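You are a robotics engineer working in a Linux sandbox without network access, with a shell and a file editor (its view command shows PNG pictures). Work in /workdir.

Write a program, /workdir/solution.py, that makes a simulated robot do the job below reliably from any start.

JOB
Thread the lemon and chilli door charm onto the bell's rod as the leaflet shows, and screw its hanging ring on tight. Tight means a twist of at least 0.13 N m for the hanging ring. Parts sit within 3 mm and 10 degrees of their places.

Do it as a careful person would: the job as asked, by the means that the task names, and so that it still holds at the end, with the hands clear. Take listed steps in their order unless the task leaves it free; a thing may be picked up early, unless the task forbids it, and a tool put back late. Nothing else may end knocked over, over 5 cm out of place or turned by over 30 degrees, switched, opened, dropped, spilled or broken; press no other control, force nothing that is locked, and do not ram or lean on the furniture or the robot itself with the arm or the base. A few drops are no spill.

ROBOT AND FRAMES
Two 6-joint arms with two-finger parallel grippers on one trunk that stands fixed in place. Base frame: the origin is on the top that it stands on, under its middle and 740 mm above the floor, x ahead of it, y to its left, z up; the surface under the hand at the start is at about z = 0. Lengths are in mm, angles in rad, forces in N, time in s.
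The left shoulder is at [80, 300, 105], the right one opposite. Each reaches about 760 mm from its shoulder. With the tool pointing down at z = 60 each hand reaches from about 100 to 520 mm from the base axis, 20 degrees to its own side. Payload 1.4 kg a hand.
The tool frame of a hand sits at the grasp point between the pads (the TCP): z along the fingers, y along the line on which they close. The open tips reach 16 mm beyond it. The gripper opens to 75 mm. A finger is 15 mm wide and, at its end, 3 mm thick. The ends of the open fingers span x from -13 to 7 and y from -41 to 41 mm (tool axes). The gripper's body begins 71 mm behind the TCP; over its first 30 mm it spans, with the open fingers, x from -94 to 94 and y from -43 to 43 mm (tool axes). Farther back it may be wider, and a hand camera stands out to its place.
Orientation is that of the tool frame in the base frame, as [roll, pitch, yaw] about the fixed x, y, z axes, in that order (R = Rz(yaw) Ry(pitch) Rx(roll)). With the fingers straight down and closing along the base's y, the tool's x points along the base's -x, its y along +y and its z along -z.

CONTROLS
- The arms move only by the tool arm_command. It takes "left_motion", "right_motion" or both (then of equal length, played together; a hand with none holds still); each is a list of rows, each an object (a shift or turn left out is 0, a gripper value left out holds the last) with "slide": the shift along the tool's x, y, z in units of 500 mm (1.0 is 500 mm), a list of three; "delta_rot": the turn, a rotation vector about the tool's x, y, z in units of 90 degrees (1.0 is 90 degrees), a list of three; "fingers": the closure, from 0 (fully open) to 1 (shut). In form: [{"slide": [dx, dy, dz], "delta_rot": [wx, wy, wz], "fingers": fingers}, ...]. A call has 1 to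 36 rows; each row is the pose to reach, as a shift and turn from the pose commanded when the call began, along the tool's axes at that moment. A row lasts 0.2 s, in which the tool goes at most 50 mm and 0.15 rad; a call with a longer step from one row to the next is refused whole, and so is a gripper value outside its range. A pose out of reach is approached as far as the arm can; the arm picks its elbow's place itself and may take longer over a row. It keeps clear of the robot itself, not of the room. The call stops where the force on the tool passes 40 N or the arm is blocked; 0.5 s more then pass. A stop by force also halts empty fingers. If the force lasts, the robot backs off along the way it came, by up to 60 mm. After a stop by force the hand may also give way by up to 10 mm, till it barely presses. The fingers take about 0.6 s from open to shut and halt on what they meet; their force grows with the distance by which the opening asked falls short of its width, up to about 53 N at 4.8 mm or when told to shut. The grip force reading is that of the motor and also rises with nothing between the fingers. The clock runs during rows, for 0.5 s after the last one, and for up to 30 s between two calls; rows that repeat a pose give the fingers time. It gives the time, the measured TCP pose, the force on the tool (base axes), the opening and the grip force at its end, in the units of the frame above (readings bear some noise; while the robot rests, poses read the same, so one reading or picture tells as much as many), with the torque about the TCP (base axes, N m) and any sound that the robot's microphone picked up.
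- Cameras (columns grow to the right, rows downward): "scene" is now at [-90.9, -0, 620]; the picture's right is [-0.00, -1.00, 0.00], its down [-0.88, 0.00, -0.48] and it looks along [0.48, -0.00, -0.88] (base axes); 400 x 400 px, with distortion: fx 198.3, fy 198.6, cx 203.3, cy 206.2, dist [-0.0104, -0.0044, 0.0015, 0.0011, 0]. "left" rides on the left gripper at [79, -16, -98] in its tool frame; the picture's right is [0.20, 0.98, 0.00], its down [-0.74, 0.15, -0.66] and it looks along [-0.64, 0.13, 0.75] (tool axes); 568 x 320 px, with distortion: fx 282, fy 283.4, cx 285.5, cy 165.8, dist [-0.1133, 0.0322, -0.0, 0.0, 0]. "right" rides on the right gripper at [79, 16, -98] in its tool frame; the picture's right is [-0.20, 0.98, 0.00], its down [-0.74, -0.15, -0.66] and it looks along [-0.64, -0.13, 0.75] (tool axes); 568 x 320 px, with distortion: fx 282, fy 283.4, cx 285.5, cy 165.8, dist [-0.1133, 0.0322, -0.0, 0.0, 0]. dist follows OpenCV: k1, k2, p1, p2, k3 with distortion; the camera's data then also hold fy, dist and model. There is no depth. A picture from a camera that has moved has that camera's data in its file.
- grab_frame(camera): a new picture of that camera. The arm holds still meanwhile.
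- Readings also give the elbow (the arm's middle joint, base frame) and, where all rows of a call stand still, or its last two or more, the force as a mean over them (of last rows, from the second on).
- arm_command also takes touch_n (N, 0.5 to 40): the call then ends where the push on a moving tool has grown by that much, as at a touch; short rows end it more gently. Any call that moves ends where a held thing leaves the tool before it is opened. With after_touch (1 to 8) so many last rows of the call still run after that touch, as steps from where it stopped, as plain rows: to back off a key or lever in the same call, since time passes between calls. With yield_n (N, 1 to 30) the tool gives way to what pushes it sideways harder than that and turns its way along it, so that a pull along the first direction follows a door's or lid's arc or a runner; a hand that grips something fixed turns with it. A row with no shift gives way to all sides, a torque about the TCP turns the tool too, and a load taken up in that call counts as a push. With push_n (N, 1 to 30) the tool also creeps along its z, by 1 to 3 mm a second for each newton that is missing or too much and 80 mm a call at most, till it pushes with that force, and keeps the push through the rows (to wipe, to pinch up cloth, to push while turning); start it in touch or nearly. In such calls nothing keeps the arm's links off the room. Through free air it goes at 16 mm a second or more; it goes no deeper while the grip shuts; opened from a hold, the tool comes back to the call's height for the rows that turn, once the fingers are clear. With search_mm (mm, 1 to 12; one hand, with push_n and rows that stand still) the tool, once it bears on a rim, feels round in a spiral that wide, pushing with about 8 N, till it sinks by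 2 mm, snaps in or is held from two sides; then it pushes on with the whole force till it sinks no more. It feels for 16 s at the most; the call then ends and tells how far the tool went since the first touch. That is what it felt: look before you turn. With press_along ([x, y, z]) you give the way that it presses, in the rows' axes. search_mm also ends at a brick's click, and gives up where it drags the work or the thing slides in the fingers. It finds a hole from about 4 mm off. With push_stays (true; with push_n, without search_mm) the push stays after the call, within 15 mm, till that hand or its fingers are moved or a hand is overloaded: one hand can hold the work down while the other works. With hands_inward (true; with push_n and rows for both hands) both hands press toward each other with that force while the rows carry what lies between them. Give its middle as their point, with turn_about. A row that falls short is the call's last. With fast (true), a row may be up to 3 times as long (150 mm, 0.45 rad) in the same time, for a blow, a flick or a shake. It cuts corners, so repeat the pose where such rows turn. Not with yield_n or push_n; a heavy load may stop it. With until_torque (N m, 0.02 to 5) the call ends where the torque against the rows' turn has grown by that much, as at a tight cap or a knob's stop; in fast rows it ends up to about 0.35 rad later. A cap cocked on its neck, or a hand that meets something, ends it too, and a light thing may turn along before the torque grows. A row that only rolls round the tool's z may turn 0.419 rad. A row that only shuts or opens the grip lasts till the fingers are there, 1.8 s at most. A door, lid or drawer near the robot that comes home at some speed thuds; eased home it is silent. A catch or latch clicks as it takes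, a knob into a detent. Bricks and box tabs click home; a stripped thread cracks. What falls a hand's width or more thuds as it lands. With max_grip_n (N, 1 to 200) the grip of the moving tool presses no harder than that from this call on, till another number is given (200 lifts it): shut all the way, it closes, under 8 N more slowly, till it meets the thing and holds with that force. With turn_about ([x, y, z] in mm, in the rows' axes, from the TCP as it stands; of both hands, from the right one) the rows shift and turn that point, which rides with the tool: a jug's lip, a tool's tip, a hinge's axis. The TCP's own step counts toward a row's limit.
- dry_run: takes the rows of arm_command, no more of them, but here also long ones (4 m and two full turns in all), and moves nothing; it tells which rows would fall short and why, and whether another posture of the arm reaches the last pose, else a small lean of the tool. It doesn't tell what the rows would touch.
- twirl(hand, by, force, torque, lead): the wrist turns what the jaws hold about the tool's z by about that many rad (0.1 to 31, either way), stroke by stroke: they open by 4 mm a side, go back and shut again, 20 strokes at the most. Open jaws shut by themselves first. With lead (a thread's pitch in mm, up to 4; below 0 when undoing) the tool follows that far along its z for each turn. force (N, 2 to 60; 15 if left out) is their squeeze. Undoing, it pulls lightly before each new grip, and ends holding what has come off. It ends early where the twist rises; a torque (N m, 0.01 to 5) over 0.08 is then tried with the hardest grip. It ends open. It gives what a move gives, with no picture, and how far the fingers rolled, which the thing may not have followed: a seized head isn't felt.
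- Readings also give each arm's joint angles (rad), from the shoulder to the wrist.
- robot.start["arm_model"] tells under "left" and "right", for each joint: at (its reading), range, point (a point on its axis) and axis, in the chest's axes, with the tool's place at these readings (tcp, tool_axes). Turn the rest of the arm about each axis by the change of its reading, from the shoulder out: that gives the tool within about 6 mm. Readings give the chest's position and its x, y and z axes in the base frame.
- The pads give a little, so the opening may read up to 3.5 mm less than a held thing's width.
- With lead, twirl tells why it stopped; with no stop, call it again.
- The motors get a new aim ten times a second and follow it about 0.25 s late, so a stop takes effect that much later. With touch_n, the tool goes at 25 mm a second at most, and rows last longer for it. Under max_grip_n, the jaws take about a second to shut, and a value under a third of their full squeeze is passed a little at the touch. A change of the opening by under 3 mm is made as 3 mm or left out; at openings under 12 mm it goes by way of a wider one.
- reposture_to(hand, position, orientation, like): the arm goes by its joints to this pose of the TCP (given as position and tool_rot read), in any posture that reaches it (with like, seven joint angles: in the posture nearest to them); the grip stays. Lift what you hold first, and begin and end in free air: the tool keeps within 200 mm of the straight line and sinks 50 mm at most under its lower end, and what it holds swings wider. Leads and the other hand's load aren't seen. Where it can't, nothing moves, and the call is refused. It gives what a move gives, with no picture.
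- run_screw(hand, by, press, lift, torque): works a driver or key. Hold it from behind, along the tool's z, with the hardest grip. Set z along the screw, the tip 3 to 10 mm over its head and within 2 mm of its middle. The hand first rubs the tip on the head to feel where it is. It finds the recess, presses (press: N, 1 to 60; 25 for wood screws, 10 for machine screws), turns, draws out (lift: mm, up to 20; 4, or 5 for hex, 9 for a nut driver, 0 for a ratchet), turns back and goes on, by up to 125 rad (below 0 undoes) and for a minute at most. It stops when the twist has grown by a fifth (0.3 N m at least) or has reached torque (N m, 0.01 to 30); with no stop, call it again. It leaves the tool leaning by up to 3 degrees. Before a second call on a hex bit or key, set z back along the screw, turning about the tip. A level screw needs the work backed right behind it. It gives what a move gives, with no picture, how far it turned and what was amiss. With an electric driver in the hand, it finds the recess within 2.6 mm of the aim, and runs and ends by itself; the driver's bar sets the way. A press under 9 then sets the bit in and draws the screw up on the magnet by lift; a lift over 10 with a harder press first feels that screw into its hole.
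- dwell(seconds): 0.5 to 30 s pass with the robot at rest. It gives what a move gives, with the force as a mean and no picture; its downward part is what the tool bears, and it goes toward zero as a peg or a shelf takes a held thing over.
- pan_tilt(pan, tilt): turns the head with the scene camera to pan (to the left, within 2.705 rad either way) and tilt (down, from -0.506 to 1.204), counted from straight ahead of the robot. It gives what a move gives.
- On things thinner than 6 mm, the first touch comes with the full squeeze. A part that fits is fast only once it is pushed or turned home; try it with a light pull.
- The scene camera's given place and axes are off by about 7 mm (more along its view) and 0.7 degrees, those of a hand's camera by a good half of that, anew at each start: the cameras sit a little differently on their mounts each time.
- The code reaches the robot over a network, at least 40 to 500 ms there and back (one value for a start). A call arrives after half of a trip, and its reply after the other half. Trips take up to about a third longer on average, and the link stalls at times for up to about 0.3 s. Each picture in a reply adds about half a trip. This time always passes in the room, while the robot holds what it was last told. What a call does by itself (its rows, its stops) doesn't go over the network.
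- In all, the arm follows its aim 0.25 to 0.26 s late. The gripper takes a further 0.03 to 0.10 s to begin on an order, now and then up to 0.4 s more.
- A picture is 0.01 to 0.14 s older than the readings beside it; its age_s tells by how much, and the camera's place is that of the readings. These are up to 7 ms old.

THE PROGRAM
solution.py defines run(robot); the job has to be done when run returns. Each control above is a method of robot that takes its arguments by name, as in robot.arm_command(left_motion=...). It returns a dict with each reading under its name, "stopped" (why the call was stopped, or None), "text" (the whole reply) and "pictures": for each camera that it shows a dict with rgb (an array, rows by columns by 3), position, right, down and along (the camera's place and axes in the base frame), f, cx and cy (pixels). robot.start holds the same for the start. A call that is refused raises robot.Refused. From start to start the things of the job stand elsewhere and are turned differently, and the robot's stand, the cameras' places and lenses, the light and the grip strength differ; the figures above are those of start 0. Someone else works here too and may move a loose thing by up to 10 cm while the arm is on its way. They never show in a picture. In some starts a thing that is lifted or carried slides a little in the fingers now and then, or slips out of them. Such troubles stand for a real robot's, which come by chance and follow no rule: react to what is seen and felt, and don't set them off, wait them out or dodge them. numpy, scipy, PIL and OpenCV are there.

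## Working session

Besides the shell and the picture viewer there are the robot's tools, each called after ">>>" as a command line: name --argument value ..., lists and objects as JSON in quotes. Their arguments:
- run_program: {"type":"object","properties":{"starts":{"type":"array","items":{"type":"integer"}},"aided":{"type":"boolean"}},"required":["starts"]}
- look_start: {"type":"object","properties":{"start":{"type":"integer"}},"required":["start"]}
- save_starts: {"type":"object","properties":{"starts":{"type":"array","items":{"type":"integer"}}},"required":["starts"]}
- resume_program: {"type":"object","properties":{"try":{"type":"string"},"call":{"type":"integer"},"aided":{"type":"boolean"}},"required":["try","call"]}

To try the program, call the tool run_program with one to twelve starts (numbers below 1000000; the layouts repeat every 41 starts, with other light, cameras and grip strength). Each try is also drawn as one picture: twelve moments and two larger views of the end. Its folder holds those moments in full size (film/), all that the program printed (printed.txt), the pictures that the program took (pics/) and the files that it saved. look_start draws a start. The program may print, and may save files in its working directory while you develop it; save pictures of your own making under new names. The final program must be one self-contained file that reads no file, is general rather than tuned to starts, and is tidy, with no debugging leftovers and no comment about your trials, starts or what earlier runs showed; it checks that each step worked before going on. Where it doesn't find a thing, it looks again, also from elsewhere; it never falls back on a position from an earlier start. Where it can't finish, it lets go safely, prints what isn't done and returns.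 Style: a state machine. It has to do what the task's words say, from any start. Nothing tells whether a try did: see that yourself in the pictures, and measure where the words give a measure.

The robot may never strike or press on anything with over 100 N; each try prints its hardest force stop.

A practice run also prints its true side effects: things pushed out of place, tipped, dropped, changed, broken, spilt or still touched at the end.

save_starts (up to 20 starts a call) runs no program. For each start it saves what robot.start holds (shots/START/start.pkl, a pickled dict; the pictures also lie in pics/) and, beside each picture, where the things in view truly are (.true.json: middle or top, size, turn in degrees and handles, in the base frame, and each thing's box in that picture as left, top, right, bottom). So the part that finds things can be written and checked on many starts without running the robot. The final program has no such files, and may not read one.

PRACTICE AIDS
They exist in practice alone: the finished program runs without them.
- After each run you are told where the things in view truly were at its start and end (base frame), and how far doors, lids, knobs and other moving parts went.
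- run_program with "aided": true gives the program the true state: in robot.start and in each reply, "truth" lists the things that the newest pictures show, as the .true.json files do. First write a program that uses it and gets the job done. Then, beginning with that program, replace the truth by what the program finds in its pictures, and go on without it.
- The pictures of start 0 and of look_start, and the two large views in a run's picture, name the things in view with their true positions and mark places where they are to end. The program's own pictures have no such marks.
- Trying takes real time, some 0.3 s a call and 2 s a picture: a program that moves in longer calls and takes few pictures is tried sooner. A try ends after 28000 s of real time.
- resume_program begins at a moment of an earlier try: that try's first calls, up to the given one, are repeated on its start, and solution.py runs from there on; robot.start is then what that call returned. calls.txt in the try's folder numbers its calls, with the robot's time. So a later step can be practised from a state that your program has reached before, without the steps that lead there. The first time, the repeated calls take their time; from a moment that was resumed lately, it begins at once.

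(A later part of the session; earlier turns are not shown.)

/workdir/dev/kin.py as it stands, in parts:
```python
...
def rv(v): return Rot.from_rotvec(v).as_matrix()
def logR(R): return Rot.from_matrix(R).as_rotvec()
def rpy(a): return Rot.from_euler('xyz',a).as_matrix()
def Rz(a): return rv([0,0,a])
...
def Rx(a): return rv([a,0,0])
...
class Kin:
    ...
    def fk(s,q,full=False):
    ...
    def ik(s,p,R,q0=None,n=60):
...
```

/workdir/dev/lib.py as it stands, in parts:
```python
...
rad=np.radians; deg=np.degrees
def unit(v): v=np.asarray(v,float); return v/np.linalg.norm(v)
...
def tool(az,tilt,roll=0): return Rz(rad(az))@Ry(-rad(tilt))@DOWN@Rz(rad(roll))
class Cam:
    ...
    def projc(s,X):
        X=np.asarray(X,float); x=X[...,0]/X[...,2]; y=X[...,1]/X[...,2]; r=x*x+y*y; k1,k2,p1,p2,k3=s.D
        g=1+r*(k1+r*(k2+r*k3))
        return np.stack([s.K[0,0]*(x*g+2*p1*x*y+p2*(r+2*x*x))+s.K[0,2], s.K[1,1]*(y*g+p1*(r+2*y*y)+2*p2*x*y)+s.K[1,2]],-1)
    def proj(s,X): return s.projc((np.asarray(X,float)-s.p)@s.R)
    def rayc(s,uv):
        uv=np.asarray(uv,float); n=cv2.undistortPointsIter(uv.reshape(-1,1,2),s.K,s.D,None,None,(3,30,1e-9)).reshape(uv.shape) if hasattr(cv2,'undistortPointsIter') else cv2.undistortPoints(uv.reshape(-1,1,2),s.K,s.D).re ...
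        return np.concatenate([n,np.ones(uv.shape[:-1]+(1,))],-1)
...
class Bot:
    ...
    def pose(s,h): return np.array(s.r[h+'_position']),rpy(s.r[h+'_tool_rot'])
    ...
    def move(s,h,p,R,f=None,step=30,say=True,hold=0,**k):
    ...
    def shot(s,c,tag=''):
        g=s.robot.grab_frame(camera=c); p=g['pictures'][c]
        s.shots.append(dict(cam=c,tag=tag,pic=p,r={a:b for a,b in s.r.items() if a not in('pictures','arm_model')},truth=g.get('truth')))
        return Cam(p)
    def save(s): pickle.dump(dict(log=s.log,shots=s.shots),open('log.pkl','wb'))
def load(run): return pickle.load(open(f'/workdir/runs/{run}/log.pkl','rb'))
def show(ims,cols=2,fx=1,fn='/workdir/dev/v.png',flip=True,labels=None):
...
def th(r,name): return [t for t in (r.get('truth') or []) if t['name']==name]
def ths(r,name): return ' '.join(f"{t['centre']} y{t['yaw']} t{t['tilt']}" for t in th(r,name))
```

View /workdir/dev/v.png

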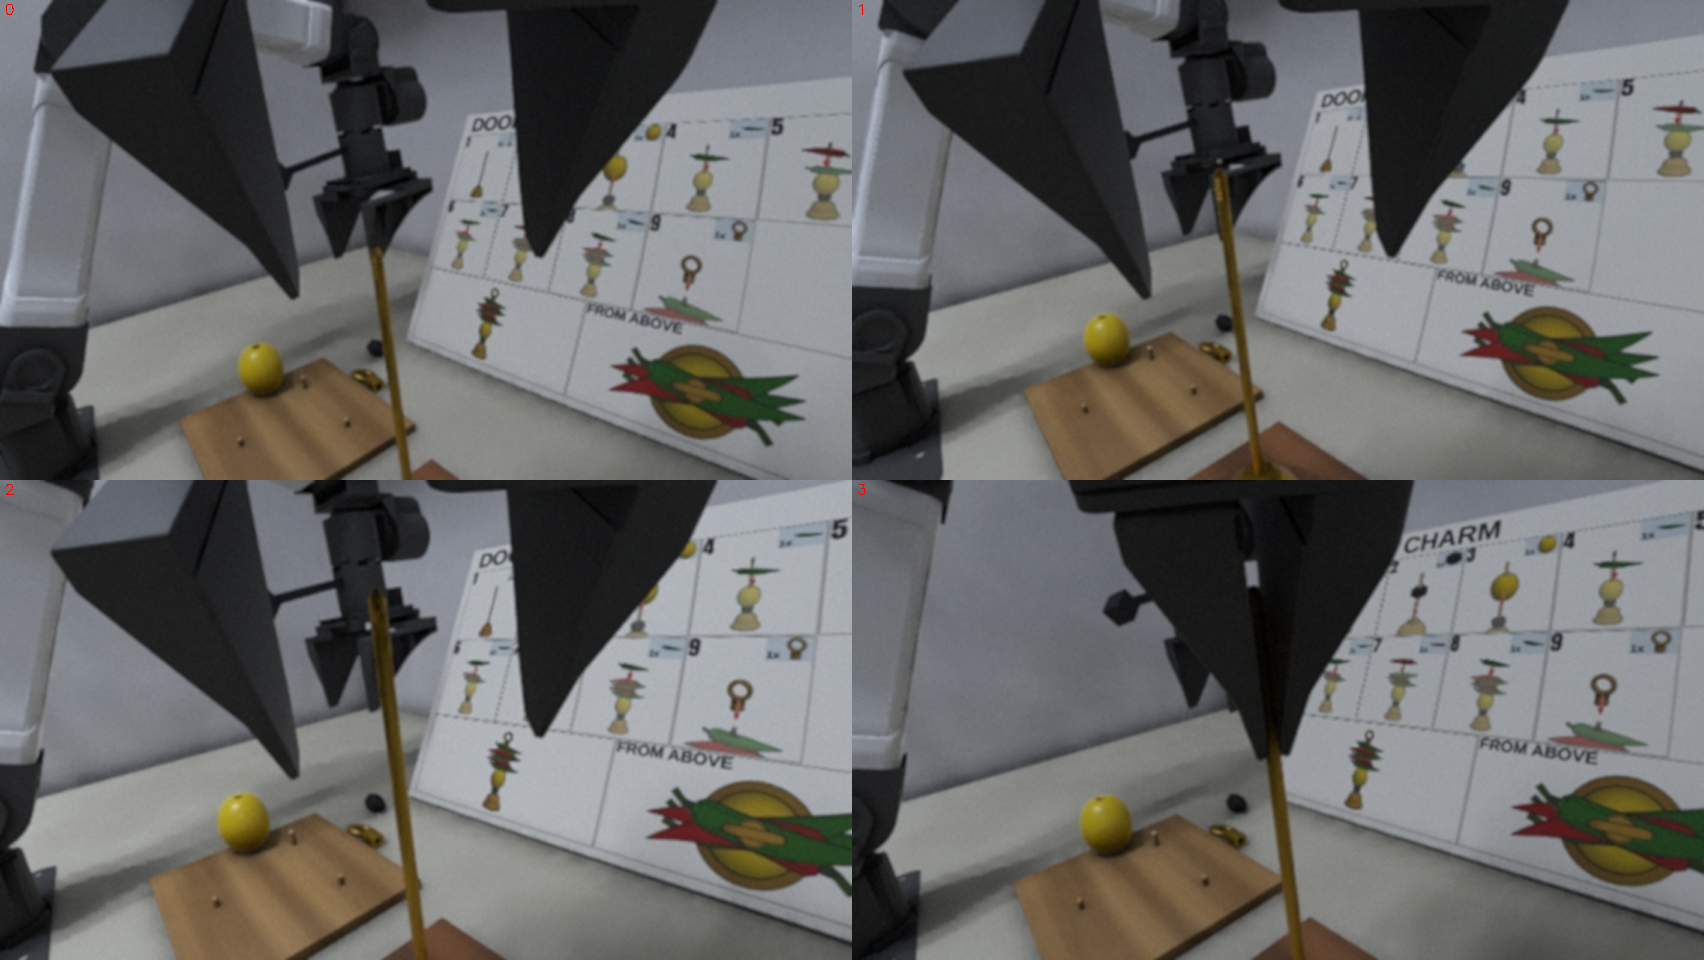

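```bash
cd /workdir
cat > dev/col.py <<'E'
from lib import *
# spheres of the hand in tool axes: x,y,z,r
def hand_spheres(h):
    s=1 if h=='left' else -1
    S=[(-3,y,5,12) for y in(-38,38)]+[(-8,y,-25,22) for y in(-42,42)]+[(-15,y,-55,32) for y in(-45,45)]
    S+=[(x,y,-85,30) for x in(-70,-30,10) for y in(-25,25)]+[(-44,0,-120,42),(79,-16*s,-100,25),(40,-8*s,-110,15)]
    return np.array(S,float)
def spheres(K,h,q):
    p,R,P,A=K.fk(q,True); H=hand_spheres(h)
    S=[np.c_[H[:,:3]@R.T+p,H[:,3]]]
    for a,b,r in((P[1],P[2],45),(P[2],P[3],42),(P[3],p+R@[-44,0,-130],45)):
        S.append(np.array([[*(a+(b-a)*t),r] for t in np.linspace(0,1,6)]))
    S.append([[*P[4],40]])
    return np.vstack(S)
def clearance(S,rod,leaf,other=None):
    c=S[:,:3]; r=S[:,3]
    d=[c[:,2]-r-25]
    z=np.clip(c[:,2],0,208); d.append(np.linalg.norm(c-np.c_[np.full(len(c),rod[0]),np.full(len(c),rod[1]),z],axis=1)-r-5)
    z=np.clip(c[:,2],0,40); d.append(np.linalg.norm(c-np.c_[np.full(len(c),rod[0]),np.full(len(c),rod[1]),z],axis=1)-r-40)
    l=(c-[leaf[0],leaf[1],0])@Rz(rad(leaf[2]))
    face=-((l[:,1]+96)*0.89-l[:,2]*0.456)
    d.append(np.maximum.reduce([face,np.abs(l[:,0])-210,l[:,2]-265])-r)
    d.append(np.hypot(c[:,0]+30,c[:,1])-r-60)
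    if other is not None: d.append((np.linalg.norm(c[:,None]-other[None,:,:3],axis=2)-other[None,:,3]).min(1)-r)
    return np.min(d)
E
cat > solution.py <<'E'
import sys; sys.path.insert(0,'/workdir/dev')
from col import *
from scipy.spatial.transform import Slerp
def run(robot):
    b=Bot(robot); rng=np.random.default_rng(1)
    rod=th(b.r,'bell rod')[0]['centre']; t=th(b.r,'charm leaflet')[0]; leaf=(*t['centre'][:2],t['yaw'])
    tgt=np.array([leaf[0]-40,leaf[1],110])
    b.shots.append(dict(cam='start',start=robot.start))
    for h,o,s in(('right','left',-1),('left','right',1)):
        K=b.K[h]; oth=spheres(b.K[o],o,b.q(o)); n=0; home=b.pose(h)
        b.move(h,[340,s*280,160],tool(-s*10,15),say=False)
        def free(p,R,m=25):
            p0,R0=b.pose(h); q=b.q(h); w=logR(R0.T@R)
            for u in np.linspace(0.1,1,10):
                q,e=K.ik(p0+(p-p0)*u,R0@rv(w*u),q)
                if e>0.5 or min((q-K.rng[:,0]).min(),(K.rng[:,1]-q).min())<0.04 or clearance(spheres(K,h,q),rod,leaf,oth)<m: return False
            return True
        for it in range(20000):
            p=np.array([rng.uniform(150,440),s*rng.uniform(-60,380),rng.uniform(60,330)])
            R=tool(rng.uniform(-110,110),rng.uniform(-10,90),rng.uniform(-50,50) if n%2 else 0)
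            c=p+R@[79,-16*s,-98]; v=R.T@unit(tgt-c)
            if v@unit([-0.8,0.13*s,0.55])<0.88 or not free(p,R): continue
            b.move(h,p,R,f=1.0,say=False); b.shot(h); n+=1
            if n==36: break
        print(h,n,it)
        for k in range(50):
            if free(np.array([340,s*280,160.]),tool(-s*10,15),10): b.move(h,[340,s*280,160],tool(-s*10,15)); break
            p=np.array([rng.uniform(150,440),s*rng.uniform(-60,380),rng.uniform(60,330)]); R=tool(rng.uniform(-110,110),rng.uniform(-10,90))
            if free(p,R): b.move(h,p,R,say=False)
        b.move(h,[300,s*400,140],tool(s*20,10),f=0.0)
    b.save()
E
```

```text
(no output)
```

>>> run_program --starts '[0,4,10]' --aided true

```text
start 0: the program ran to its end; ended at 166 s after 150 calls; force stops 0; side effects: none; picture: runs/008_start0/film.png
truly, at the start (base frame, mm): coal bead middle [378.0, 241.0, 10.0], turned 75.0 degrees; resin lemon middle [250.0, 259.0, 35.0], turned 50.0 degrees; resin chilli middle [192.0, -208.0, 11.0], turned -84.0 degrees; resin chilli middle [321.0, -209.0, 11.0], turned -95.0 degrees; resin chilli middle [133.0, -206.0, 7.0], turned -76.0 degrees; resin chilli middle [278.0, -209.0, 11.0], turned -86.0 degrees; resin chilli middle [360.0, -211.0, 11.0], turned 94.0 degrees; hanging ring middle [338.0, 200.0, 8.0], turned 179.0 degrees; chilli tray middle [276.0, -210.0, 6.0], turned -90.0 degrees; lemon board middle [246.0, 190.0, 12.0], turned -90.0 degrees; charm leaflet middle [529.0, 34.0, 133.0], turned -86.0 degrees; bell rod middle [236.0, -10.0, 114.0], turned -90.0 degrees; threading block middle [236.0, -10.0, 14.0], turned -90.0 degrees
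truly, at the end (base frame, mm): coal bead middle [378.0, 241.0, 10.0], turned 75.0 degrees; resin lemon middle [264.0, 156.0, 32.0], turned -175.0 degrees; resin chilli middle [192.0, -208.0, 11.0], turned -84.0 degrees; resin chilli middle [321.0, -209.0, 11.0], turned -95.0 degrees; resin chilli middle [133.0, -206.0, 7.0], turned -76.0 degrees; resin chilli middle [278.0, -209.0, 11.0], turned -86.0 degrees; resin chilli middle [360.0, -211.0, 11.0], turned 94.0 degrees; hanging ring middle [338.0, 200.0, 8.0], turned 179.0 degrees; chilli tray middle [276.0, -210.0, 6.0], turned -90.0 degrees; lemon board middle [246.0, 190.0, 12.0], turned -90.0 degrees; bell rod middle [236.0, -10.0, 114.0], turned -90.0 degrees; threading block middle [236.0, -10.0, 14.0], turned -90.0 degrees; charm leaflet middle [529.0, 34.0, 133.0], turned -86.0 degrees
right 36 631
38 right [ 339.8 -282.2  158.4] err [-0.2 -2.2 -1.6] [ 0.04 -0.06  0.64] F [0.1, -0.7, 0.0] T [0.03, 0.02, 0.05] w 0.0 35.9  85.8
39 right [ 300.5 -400.6  139.2] err [ 0.5 -0.6 -0.8] [-0.02  0.22 -0.05] F [-1.9, 0.1, -2.0] T [0.02, 0.03, 0.04] w 75.0 0.1  87.5
left 36 685
77 left [339.9 282.5 158.1] err [-0.1  2.5 -1.9] [-0.29  0.16 -0.49] F [0.8, -0.7, 0.8] T [-0.02, 0.06, -0.01] w 0.0 40.7  164.1
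78 left [298.4 400.3 142.3] err [-1.6  0.3  2.3] [ 0.4  -0.49  0.41] F [0.1, 0.1, 0.8] T [-0.02, 0.01, 0.0] w 74.6 0.1  165.7

start 4: the program ran to its end; ended at 190 s after 150 calls; force stops 0; side effects: none; picture: runs/008_start4/film.png
truly, at the start (base frame, mm): coal bead middle [374.0, 258.0, 18.0], turned -134.0 degrees; resin lemon middle [244.0, 307.0, 35.0], turned 73.0 degrees; resin chilli middle [242.0, -158.0, 11.0], turned -84.0 degrees; resin chilli middle [371.0, -159.0, 11.0], turned -95.0 degrees; resin chilli middle [281.0, -161.0, 11.0], turned 86.0 degrees; resin chilli middle [328.0, -159.0, 11.0], turned -86.0 degrees; resin chilli middle [410.0, -161.0, 11.0], turned 94.0 degrees; hanging ring middle [241.0, 229.0, 9.0], turned -169.0 degrees; lemon board middle [322.0, 263.0, 12.0], turned -73.0 degrees; chilli tray middle [326.0, -160.0, 6.0], turned -90.0 degrees; charm leaflet middle [564.0, 99.0, 133.0], turned -90.0 degrees; bell rod middle [286.0, 40.0, 114.0], turned -90.0 degrees; threading block middle [286.0, 40.0, 14.0], turned -90.0 degrees
truly, at the end (base frame, mm): coal bead middle [374.0, 258.0, 18.0], turned -134.0 degrees; resin lemon middle [244.0, 307.0, 35.0], turned 73.0 degrees; resin chilli middle [242.0, -158.0, 11.0], turned -84.0 degrees; resin chilli middle [371.0, -159.0, 11.0], turned -95.0 degrees; resin chilli middle [281.0, -161.0, 11.0], turned 86.0 degrees; resin chilli middle [328.0, -159.0, 11.0], turned -86.0 degrees; resin chilli middle [410.0, -161.0, 11.0], turned 94.0 degrees; hanging ring middle [241.0, 229.0, 9.0], turned -169.0 degrees; lemon board middle [322.0, 263.0, 12.0], turned -73.0 degrees; chilli tray middle [326.0, -160.0, 6.0], turned -90.0 degrees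; bell rod middle [286.0, 40.0, 114.0], turned -90.0 degrees; threading block middle [286.0, 40.0, 14.0], turned -90.0 degrees; charm leaflet middle [564.0, 99.0, 133.0], turned -90.0 degrees
right 36 579
38 right [ 339.2 -279.9  158.9] err [-0.8  0.1 -1.1] [0.29 0.16 0.09] F [-1.9, -1.2, -1.1] T [0.0, -0.06, 0.01] w 0.0 42.7  92.3
39 right [ 300.7 -398.8  140.4] err [0.7 1.2 0.4] [-0.11 -0.05  0.3 ] F [0.4, 0.9, 2.1] T [0.01, 0.01, 0.0] w 75.0 0.0  94.0
left 36 583
77 left [339.6 279.1 159.1] err [-0.4 -0.9 -0.9] [ 0.27 -0.24 -0.32] F [-5.8, -0.5, -2.9] T [-0.03, -0.01, -0.02] w 0.0 38.2  187.9
78 left [300.4 400.5 141.4] err [0.4 0.5 1.4] [ 0.09  0.01 -0.07] F [2.4, -0.3, 2.5] T [0.02, 0.05, 0.07] w 74.4 0.1  189.6

start 10: the program ran to its end; ended at 172 s after 150 calls; force stops 0; side effects: none; picture: runs/008_start10/film.png
truly, at the start (base frame, mm): coal bead middle [229.0, 249.0, 18.0], turned 174.0 degrees; resin lemon middle [228.0, 185.0, 35.0], turned -57.0 degrees; resin chilli middle [192.0, -208.0, 11.0], turned -84.0 degrees; resin chilli middle [321.0, -209.0, 11.0], turned -95.0 degrees; resin chilli middle [231.0, -211.0, 11.0], turned 86.0 degrees; resin chilli middle [278.0, -209.0, 11.0], turned -86.0 degrees; resin chilli middle [360.0, -211.0, 11.0], turned 94.0 degrees; hanging ring middle [190.0, 96.0, 11.0], turned 129.0 degrees; chilli tray middle [276.0, -210.0, 6.0], turned -90.0 degrees; lemon board middle [246.0, 190.0, 12.0], turned -90.0 degrees; charm leaflet middle [547.0, 90.0, 133.0], turned -93.0 degrees; bell rod middle [236.0, -10.0, 114.0], turned -90.0 degrees; threading block middle [236.0, -10.0, 14.0], turned -90.0 degrees
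truly, at the end (base frame, mm): coal bead middle [229.0, 249.0, 18.0], turned 174.0 degrees; resin lemon middle [228.0, 185.0, 35.0], turned -57.0 degrees; resin chilli middle [192.0, -208.0, 11.0], turned -84.0 degrees; resin chilli middle [321.0, -209.0, 11.0], turned -95.0 degrees; resin chilli middle [231.0, -211.0, 11.0], turned 86.0 degrees; resin chilli middle [278.0, -209.0, 11.0], turned -86.0 degrees; resin chilli middle [360.0, -211.0, 11.0], turned 94.0 degrees; hanging ring middle [190.0, 96.0, 11.0], turned 129.0 degrees; chilli tray middle [276.0, -210.0, 6.0], turned -90.0 degrees; lemon board middle [246.0, 190.0, 12.0], turned -90.0 degrees; charm leaflet middle [547.0, 90.0, 133.0], turned -93.0 degrees; bell rod middle [236.0, -10.0, 114.0], turned -90.0 degrees; threading block middle [236.0, -10.0, 14.0], turned -90.0 degrees
right 36 799
38 right [ 336.7 -280.6  156.5] err [-3.3 -0.6 -3.5] [-0.13  0.61  0.17] F [-5.9, 1.3, -3.5] T [-0.02, -0.04, 0.02] w 0.0 41.6  88.7
39 right [ 300.9 -397.1  141.8] err [0.9 2.9 1.8] [-0.14 -0.28  0.19] F [0.0, 0.3, 1.8] T [0.02, 0.01, 0.03] w 74.7 0.0  90.3
left 36 537
77 left [339.4 279.1 159.1] err [-0.6 -0.9 -0.9] [-0.2   0.02 -0.46] F [-2.2, -0.4, -2.2] T [-0.01, -0.03, -0.13] w 0.0 40.3  169.9
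78 left [300.7 401.1 140.3] err [0.7 1.1 0.3] [-0.12 -0.26  0.05] F [5.5, 0.5, 3.3] T [0.02, 0.08, -0.02] w 74.7 0.1  171.6
```

```bash
ls /workdir/runs
```

```text
002_start1
005_start0
006_start0
007_start0
008_start0
008_start10
008_start4
```

```bash
cd /workdir/dev; python3 -c "
from lib import *
L=load('008_start0')
last=None
for i,s in enumerate(L['shots'][1:]):
    t=ths(s,'resin lemon')
    if t and t!=last: print(i,s['cam'],t,s['r']['left_position'], L['shots'][i]['r']['left_position'] if i else ''); last=t
sc=[]
for run in('008_start0','008_start4','008_start10'):
  L=load(run)
  for i,s in enumerate(L['shots'][1:]):
    t=th(s,'charm leaflet')
    if not t: continue
    t=t[0]; c=Cam(s['pic'])
    P=np.array([[-210,-96,0],[210,-96,0],[210,39,265],[-210,39,265]])@Rz(rad(t['yaw'])).T+[*t['centre'][:2],0]
    uv=c.proj(P); m=min(uv[:,0].min(),568-uv[:,0].max(),uv[:,1].min(),320-uv[:,1].max())
    if m>5: sc.append((round(cv2.contourArea(uv.astype('f'))),run,i+1,round(m)))
sc.sort(reverse=True); print(sc[:8])
show([load(r)['shots'][i]['pic']['rgb'] for _,r,i,_ in sc[:6]],3,1)
"
```

```text
0 right [250.0, 259.0, 35.0] y50.0 t0 [398.7, 296.5, 117.3] 
40 left [213.0, 201.0, 34.0] y-122.0 t121 [286.8, 354.8, 99.8] [209.4, 154.4, 132.4]
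41 left [264.0, 156.0, 32.0] y-175.0 t79 [180.0, 315.3, 69.6] [286.8, 354.8, 99.8]
[(79607, '008_start0', 55, 22), (68786, '008_start10', 40, 19), (64442, '008_start10', 43, 7), (63957, '008_start4', 52, 18), (55966, '008_start0', 71, 16), (46683, '008_start4', 19, 12), (46141, '008_start0', 6, 23), (45256, '008_start10', 53, 41)]
```

View /workdir/dev/v.png

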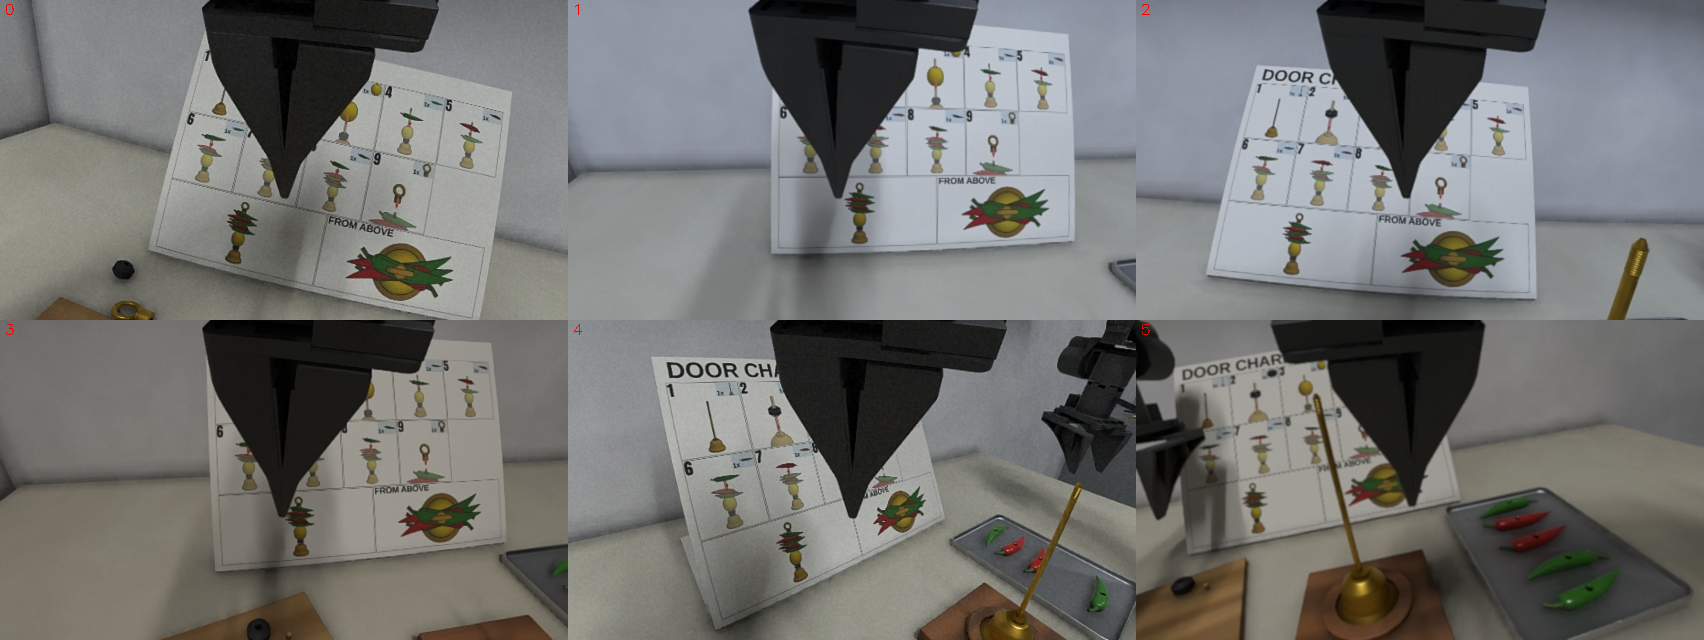

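```bash
cd /workdir/dev; cat > leaf.py <<'E'
from lib import *
from scipy.optimize import least_squares
PX=2.5; M=8
def grid(px=PX):
    u,v=np.meshgrid((np.arange(int((420+2*M)*px))+.5)/px-M,(np.arange(int((297+2*M)*px))+.5)/px-M)
    return np.stack([u,v,0*u],-1)
G=grid()
def warp(c,rt,G=G):
    X=G@rv(rt[:3]).T+rt[3:]; uv=c.projc(X).astype('f')
    ok=(X[...,2]>10)&(np.hypot(X[...,0],X[...,1])<1.4*X[...,2])&(uv[...,0]>1)&(uv[...,0]<c.rgb.shape[1]-2)&(uv[...,1]>1)&(uv[...,1]<c.rgb.shape[0]-2)
    return cv2.remap(c.rgb,uv[...,0],uv[...,1],cv2.INTER_CUBIC),ok,uv
def norm(im):
    g=np.log(cv2.GaussianBlur(im.astype('f').mean(-1),(0,0),1.5)+8); g=g-cv2.GaussianBlur(g,(0,0),6); return g
def pnp(c,P,uv,rt):
    r=least_squares(lambda x:(c.projc(P@rv(x[:3]).T+x[3:])-uv).ravel(),rt,loss='cauchy',f_scale=0.4)
    return r.x,np.linalg.norm(r.fun.reshape(-1,2),axis=1)
sift=cv2.SIFT_create(contrastThreshold=0.015)
class Ref:
    def __init__(s,im):
        s.im=im; g=cv2.cvtColor(im,cv2.COLOR_RGB2GRAY); gs=cv2.resize(g,None,fx=0.6,fy=0.6,interpolation=cv2.INTER_AREA)
        k,s.d=sift.detectAndCompute(gs,None); s.k=(np.array([p.pt for p in k])+.5)/0.6/PX-M
        s.n=norm(im); pts=cv2.goodFeaturesToTrack(s.n,300,0.02,16,blockSize=13)[:,0].astype(int)
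        s.pts=pts[(pts>22).all(1)&(pts<np.array(g.shape[::-1])-23).all(1)]
    def init(s,c):
        k,d=sift.detectAndCompute(cv2.cvtColor(cv2.resize(c.rgb,None,fx=2,fy=2,interpolation=cv2.INTER_CUBIC),cv2.COLOR_RGB2GRAY),None)
        if d is None or len(k)<10: return None
        m=[a for a,b in cv2.BFMatcher().knnMatch(d,s.d,k=2) if a.distance<0.85*b.distance]
        if len(m)<10: return None
        uv=(np.array([k[a.queryIdx].pt for a in m])+.5)/2-.5; P=np.array([[*s.k[a.trainIdx],0] for a in m])
        H,inl=cv2.findHomography(P[:,:2],c.rayc(uv)[:,:2]*282,cv2.RANSAC,2.5,maxIters=5000)
        if H is None or inl.sum()<10: return None
        inl=inl.ravel()>0
        ok,r,t=cv2.solvePnP(P[inl],uv[inl],c.K,c.D,flags=cv2.SOLVEPNP_IPPE)
        return np.r_[r.ravel(),t.ravel()]
    def refine(s,c,rt):
        for it in range(3):
            w,ok,uv=warp(c,rt); n=norm(w); P=[];U=[]
            ok=cv2.erode((ok&(cv2.blur(w.max(-1),(41,41))>55)).astype('u1'),np.ones((31,31)))
            for x,y in s.pts:
                if not ok[y,x]: continue
                r=cv2.matchTemplate(n[y-20:y+21,x-20:x+21],s.n[y-14:y+15,x-14:x+15],cv2.TM_CCOEFF_NORMED)
                j,i=np.unravel_index(r.argmax(),r.shape)
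                if r[j,i]<0.75 or min(i,j)==0 or max(i,j)==12: continue
                dx=i-6+0.5*(r[j,i-1]-r[j,i+1])/(r[j,i-1]-2*r[j,i]+r[j,i+1]); dy=j-6+0.5*(r[j-1,i]-r[j+1,i])/(r[j-1,i]-2*r[j,i]+r[j+1,i])
                P.append(G[y,x]); U.append(c.projc((G[y,x]+[dx/PX,dy/PX,0])@rv(rt[:3]).T+rt[3:]))
            if len(P)<15: return None
            P=np.array(P);U=np.array(U); rt,e=pnp(c,P,U,rt)
        k=e<0.8
        return rt,P[k],U[k],e[k]
def mosaic(items,G=G,pw=4):
    num=np.zeros(G.shape,'f');den=np.zeros(G.shape[:2],'f')+1e-20
    for c,rt in items:
        w,ok,uv=warp(c,rt,G); w=w.astype('f')
        bg=cv2.GaussianBlur(cv2.morphologyEx(c.rgb,cv2.MORPH_CLOSE,np.ones((61,61))).astype('f'),(0,0),5)
        br=cv2.remap(bg,uv[...,0],uv[...,1],cv2.INTER_LINEAR)
        dark=cv2.dilate(cv2.morphologyEx(((c.rgb.max(-1)<85)&(np.ptp(c.rgb,axis=-1)<16)).astype('u1'),cv2.MORPH_OPEN,np.ones((11,11))),np.ones((25,25)))
        ok&=cv2.remap(dark,uv[...,0],uv[...,1],cv2.INTER_NEAREST)==0
        gx=np.linalg.norm(np.gradient(uv,axis=1),axis=-1);gy=np.linalg.norm(np.gradient(uv,axis=0),axis=-1)
        wt=cv2.blur(cv2.erode(ok.astype('f'),np.ones((15,15))),(15,15))*np.minimum(gx,gy)**pw
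        wt=np.nan_to_num(wt)*ok
        num+=w/np.maximum(np.median(w[ok],axis=0),1)*200*wt[...,None] if ok.any() else 0;den+=wt
    return np.clip(num/den[...,None],0,255).astype('u1')
if __name__=='__main__':
    cams=[(run,i,Cam(s['pic'])) for run in('008_start0','008_start4','008_start10','006_start0') for i,s in enumerate(load(run)['shots']) if 'pic' in s]
    c=[c for r,i,c in cams if(r,i)==('008_start10',43)][0]
    uv=np.array([567,319])-(np.array([(1257,66),(1528,88),(1536,297),(1207,275)],float)-[1136,0])
    P=np.array([[0,0,0],[420,0,0],[420,297,0],[0,297,0]],float)
    ok,r,t=cv2.solvePnP(P,uv,c.K,c.D,flags=cv2.SOLVEPNP_IPPE); rt,e=pnp(c,P,uv,np.r_[r.ravel(),t.ravel()]); print(e)
    im=warp(c,rt)[0]; poses={}
    for it in range(3):
        ref=Ref(im); res={}
        for run,i,c in cams:
            rt=poses.get((run,i)); rt=ref.init(c) if rt is None else rt
            if rt is None or not np.isfinite(rt).all(): continue
            o=ref.refine(c,rt)
            if o and len(o[1])>=15: poses[run,i]=o[0]; res[run,i]=o
        print(it,len(res),len(cams),np.median([len(o[1]) for o in res.values()]),np.median([np.mean(o[3]) for o in res.values()]),flush=True)
        im=mosaic([(c,res[r,i][0]) for r,i,c in cams if (r,i) in res],pw=3)
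    cv2.imwrite('leafref.png',im[...,::-1]); pickle.dump(res,open('leafres.pkl','wb'))
E
time python3 leaf.py
```

```text
[0.12 0.11 0.12 1.88]
0 155 234 98.0 0.19294385274757264
1 160 234 86.5 0.13781660300806242
2 161 234 85.0 0.13269479567193804
real	6m20.022s
user	6m21.009s
sys	0m34.251s
```

View /workdir/dev/leafref.png

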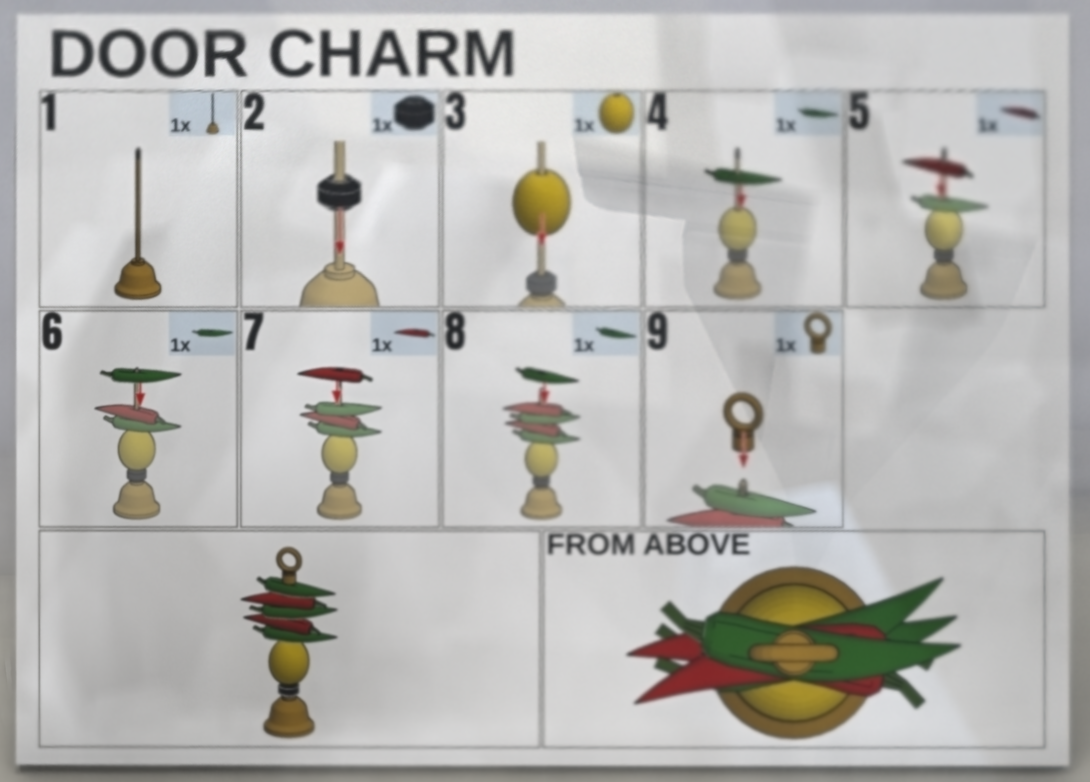

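```bash
cd /workdir/dev
cat > cal.py <<'E'
from lib import *
from scipy.optimize import least_squares
import sys
res=pickle.load(open('leafres.pkl','rb'))
rng=np.random.default_rng(0)
def data(run):
    L=load(run); st=L['shots'][0]['start']; K={h:Kin(st['arm_model'][h],np.array(st['chest position'])) for h in('left','right')}
    D=[];prev={}
    for i,s in enumerate(L['shots']):
        if 'pic' not in s: continue
        h=s['cam']; q=np.array(s['r'][h+'_joint angles'])[[0,1,3,4,5,6]]; dq=q-prev.get(h,q); prev[h]=q
        if (run,i) not in res: continue
        rt,P,U,e=res[run,i]
        if len(P)<30: continue
        c=Cam(s['pic']); p,R,J,A=K[h].fk(q,True)
        masses=[(1.3,(J[1]+J[2])/2),(1.0,(J[2]+J[3])/2),(0.45,(J[3]+J[4])/2),(0.4,J[5]),(0.6,p+R@[-35,0,-90])]
        tau=np.array([sum(A[j]@np.cross(x-J[j],[0,0,-9.81*m]) for m,x in masses[max(j-1,0):])/1000 for j in range(6)])
        k=rng.permutation(len(P))[:30]
        D.append(dict(h=h,i=i,c=c,q=q,dq=dq,J=J,A=A,tau=tau,P=P[k],U=U[k],rt=rt,p=np.array(s['r'][h+'_position']),R=rpy(s['r'][h+'_tool_rot']),fk=(p,R)))
    t=th(L['shots'][1],'charm leaflet') or th(st,'charm leaflet')
    return D,t[0]
def campose(d,dl,ce):
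    p=d['c'].p+d['c'].R@ce[:3]; R=d['c'].R@rv(ce[3:]/200)
    for j in range(5,-1,-1):
        Rj=rv(d['A'][j]*dl[j]); p=d['J'][j]+Rj@(p-d['J'][j]); R=Rj@R
    return p,R
def fit(run,grav,back,sgn=0):
    D,t=data(run)
    R0=Rz(rad(t['yaw']))@Rx(rad(-117)); p0=Rz(rad(t['yaw']))@[-210,39,265]+[*t['centre'][:2],0]
    def f(x,full=False):
        Rl=rv(x[:3]/200)@R0; pl=p0+x[3:6]; o=[];E=[]
        for d in D:
            a=x[11:41] if d['h']=='left' else x[41:71]
            dl=a[:6]/100+grav*a[12:18]*d['tau']/100+back*a[18:24]*np.tanh(d['dq']/0.02)/100+sgn*a[24:30]*np.tanh(d['tau']/0.05)/100
            p,R=campose(d,dl,a[6:12])
            P=d['P']-[210,148,0]; w=1+P[:,0]*x[6]*1e-5+P[:,1]*x[7]*1e-5
            P=np.c_[(P[:,0]*(1+x[8]/200)+x[10]/200*P[:,1])/w,P[:,1]*(1+x[9]/200)/w,0*w]+[210,148,0]
            e=d['c'].projc((P@Rl.T+pl-p)@R)-d['U']; o.append(e.ravel()); E.append(np.sqrt((e**2).sum(1).mean()))
        if full: return np.array(E)
        return np.concatenate(o+[x*0.05,x[8:10]])
    r=least_squares(f,np.zeros(71),loss='soft_l1',max_nfev=12); x=r.x; E=f(x,True)
    print(run,grav,back,sgn,'rms',np.sqrt((E**2).mean()).round(2),'med',np.median(E).round(2),'leaf',x[:11])
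    for a in(x[11:41],x[41:71]):
        print('   off deg',deg(a[:6]/100),'cam',a[6:9],deg(a[9:12]/200),*(['grav',deg(a[12:18]/100)] if grav else[]),*(['back',deg(a[18:24]/100)] if back else []),*(['sgn',deg(a[24:30]/100)] if sgn else []))
    return D,x,E
if __name__=='__main__':
    for run in('008_start0','008_start4','008_start10'):
        for g,b,s in((0,0,0),(1,0,0),(1,1,1)): fit(run,g,b,s)
E
time python3 cal.py
```

```text
008_start0 0 0 0 rms 5.59 med 3.59 leaf [ 0.25  1.59  0.13  3.4  -1.37  1.21 -1.14 -0.15 -1.27 -1.97 -0.65]
   off deg [ 0.24 -0.72 -0.62 -2.05 -0.94  3.49] cam [-0.08 -1.29 -1.26] [-0.39  0.78 -0.43]
   off deg [-0.04  0.7   1.    1.3   1.48  0.58] cam [-1.37 -0.55 -0.27] [ 0.1  -0.3   0.24]
008_start0 1 0 0 rms 2.14 med 1.56 leaf [-0.56 12.01 -2.93 12.64 -9.17  1.36 -2.88  1.16 -1.98 -1.72 -0.14]
   off deg [ 1.43 -5.16  2.16 -3.81 -1.12  4.77] cam [-3.38  2.85  0.9 ] [-0.19  1.31  0.31] grav [-0.    0.31  0.09 -0.59  1.84 -0.18]
   off deg [-0.46  0.51  0.32  3.74  1.46  0.66] cam [-2.05 -0.88  1.86] [ 0.43 -0.23  0.52] grav [-0.    0.04 -0.28  0.6   0.4  -0.05]
008_start0 1 1 1 rms 1.94 med 1.26 leaf [-0.83 10.86 -3.21 13.77 -8.49  1.15 -2.7   0.45 -2.35 -2.58  0.02]
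   off deg [ 1.21 -5.29  1.64 -3.72 -1.19  4.91] cam [-4.08  2.83  0.78] [0.03 1.36 0.47] grav [ 0.    0.29 -0.12  0.27  1.49 -0.03] back [-0.12 -0.06 -0.06  0.04 -0.09 -0.15] sgn [-0.    0.27  1.64 -0.9  -0.09 -0.75]
   off deg [-0.23  0.81  0.42  2.8   1.46  0.77] cam [-1.8   0.46  1.42] [ 0.4  -0.56  0.21] grav [ 0.    0.01 -0.27  0.75  0.84 -0.02] back [-0.15  0.08 -0.03 -0.03  0.13 -0.03] sgn [-0.    0.01  0.42 -0.14 -0.14 -0.29]
008_start4 0 0 0 rms 0.89 med 0.72 leaf [-0.55 14.02  3.77  8.39 10.4  -9.37  1.28  1.62  0.87  1.42  0.38]
   off deg [-0.27  0.52  0.58  1.53  1.88 -3.96] cam [-1.93  1.73 -1.64] [-0.19  1.23 -2.12]
   off deg [ 0.02  0.76  0.19  0.83 -0.52  2.19] cam [ 1.4  -1.14 -8.55] [-0.18 -1.94  2.2 ]
008_start4 1 0 0 rms 0.8 med 0.61 leaf [ -0.11  14.87   3.5    8.45   8.02 -12.15   1.29   0.17   0.27   0.83   0.24]
   off deg [-0.06  0.44 -0.42  1.8   1.91 -1.95] cam [2.13 0.88 0.94] [-0.13 -0.11 -0.64] grav [-0.    0.03  0.15  0.24  0.91  1.99]
   off deg [-0.1   0.14  1.83 -0.08 -0.6   3.93] cam [-1.68 -0.67 -7.93] [-0.05 -0.91  0.98] grav [-0.    0.04 -0.14  0.6   0.13  0.1 ]
008_start4 1 1 1 rms 1.56 med 1.34 leaf [-0.93  6.72  0.09  0.96  2.03 -0.1   1.21 -0.51 -1.17 -1.87  1.14]
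   off deg [ 0.6  -0.52  0.28  1.36  1.67 -1.57] cam [2.34 0.61 0.79] [-0.53 -0.21 -0.24] grav [ 0.   -0.01  0.04  0.03 -0.25  0.  ] back [-0.12 -0.04 -0.05  0.08 -0.11 -0.  ] sgn [ 0.   -0.01  0.28  0.19  0.12  0.09]
   off deg [-0.35 -1.79  0.51  1.   -0.63  3.67] cam [-1.36 -0.71 -3.52] [-0.62 -0.74  0.84] grav [-0.    0.11 -0.01  0.79  0.57 -0.01] back [-0.06 -0.01  0.04  0.12  0.16 -0.26] sgn [ 0.    0.36  0.51  0.02  0.24 -0.28]
008_start10 0 0 0 rms 1.41 med 1.04 leaf [-0.24 13.52  4.74 11.48 13.04 -7.09  1.17 -0.52  0.83  0.91  0.33]
   off deg [-1.83  0.77 -0.28  1.71 -0.83 -0.3 ] cam [ 0.38  0.53 -0.88] [-0.85 -1.53  1.59]
   off deg [ 1.41  0.79 -0.27 -1.37  1.14  0.52] cam [ 3.55  0.52 -3.55] [ 0.23 -1.92  1.94]
008_start10 1 0 0 rms 1.1 med 0.96 leaf [ 0.14 12.94  5.54  6.12 14.42 -5.45 -0.08 -0.19 -0.25 -0.02 -0.03]
   off deg [ -1.79  -0.84   0.     1.74  -0.77 -12.81] cam [-27.31   3.09   1.8 ] [-0.48  6.86 -7.93] grav [0.   0.14 0.05 0.57 0.97 0.56]
   off deg [ 1.68  0.23 -2.28 -0.68  1.1   5.04] cam [-5.12  2.32 -3.09] [ 0.55  0.94 -1.33] grav [ 0.    0.05  0.36 -0.42  0.35 -0.49]
008_start10 1 1 1 rms 0.57 med 0.42 leaf [  0.24  14.04   4.44  10.42  11.   -10.38   0.35   0.4   -0.03   0.07   0.32]
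   off deg [-1.35  0.37  0.53  1.36 -0.68 -0.94] cam [-0.46  1.36  1.53] [-0.6  -1.05  0.82] grav [-0.    0.04 -0.24  0.72  0.46 -1.62] back [-0.12 -0.01  0.03  0.02 -0.06  0.01] sgn [0.   0.3  0.53 0.23 0.12 0.08]
   off deg [ 1.53  0.13 -0.3  -1.81  1.12  7.73] cam [-12.18   2.61  -2.23] [ 0.52  2.65 -3.26] grav [ 0.    0.06  0.19 -0.09 -0.2   2.52] back [-0.09 -0.03  0.02  0.01 -0.03  0.04] sgn [-0.    0.07 -0.29  0.2   0.12 -0.52]
real	0m58.382s
user	1m8.020s
sys	0m0.501s
```

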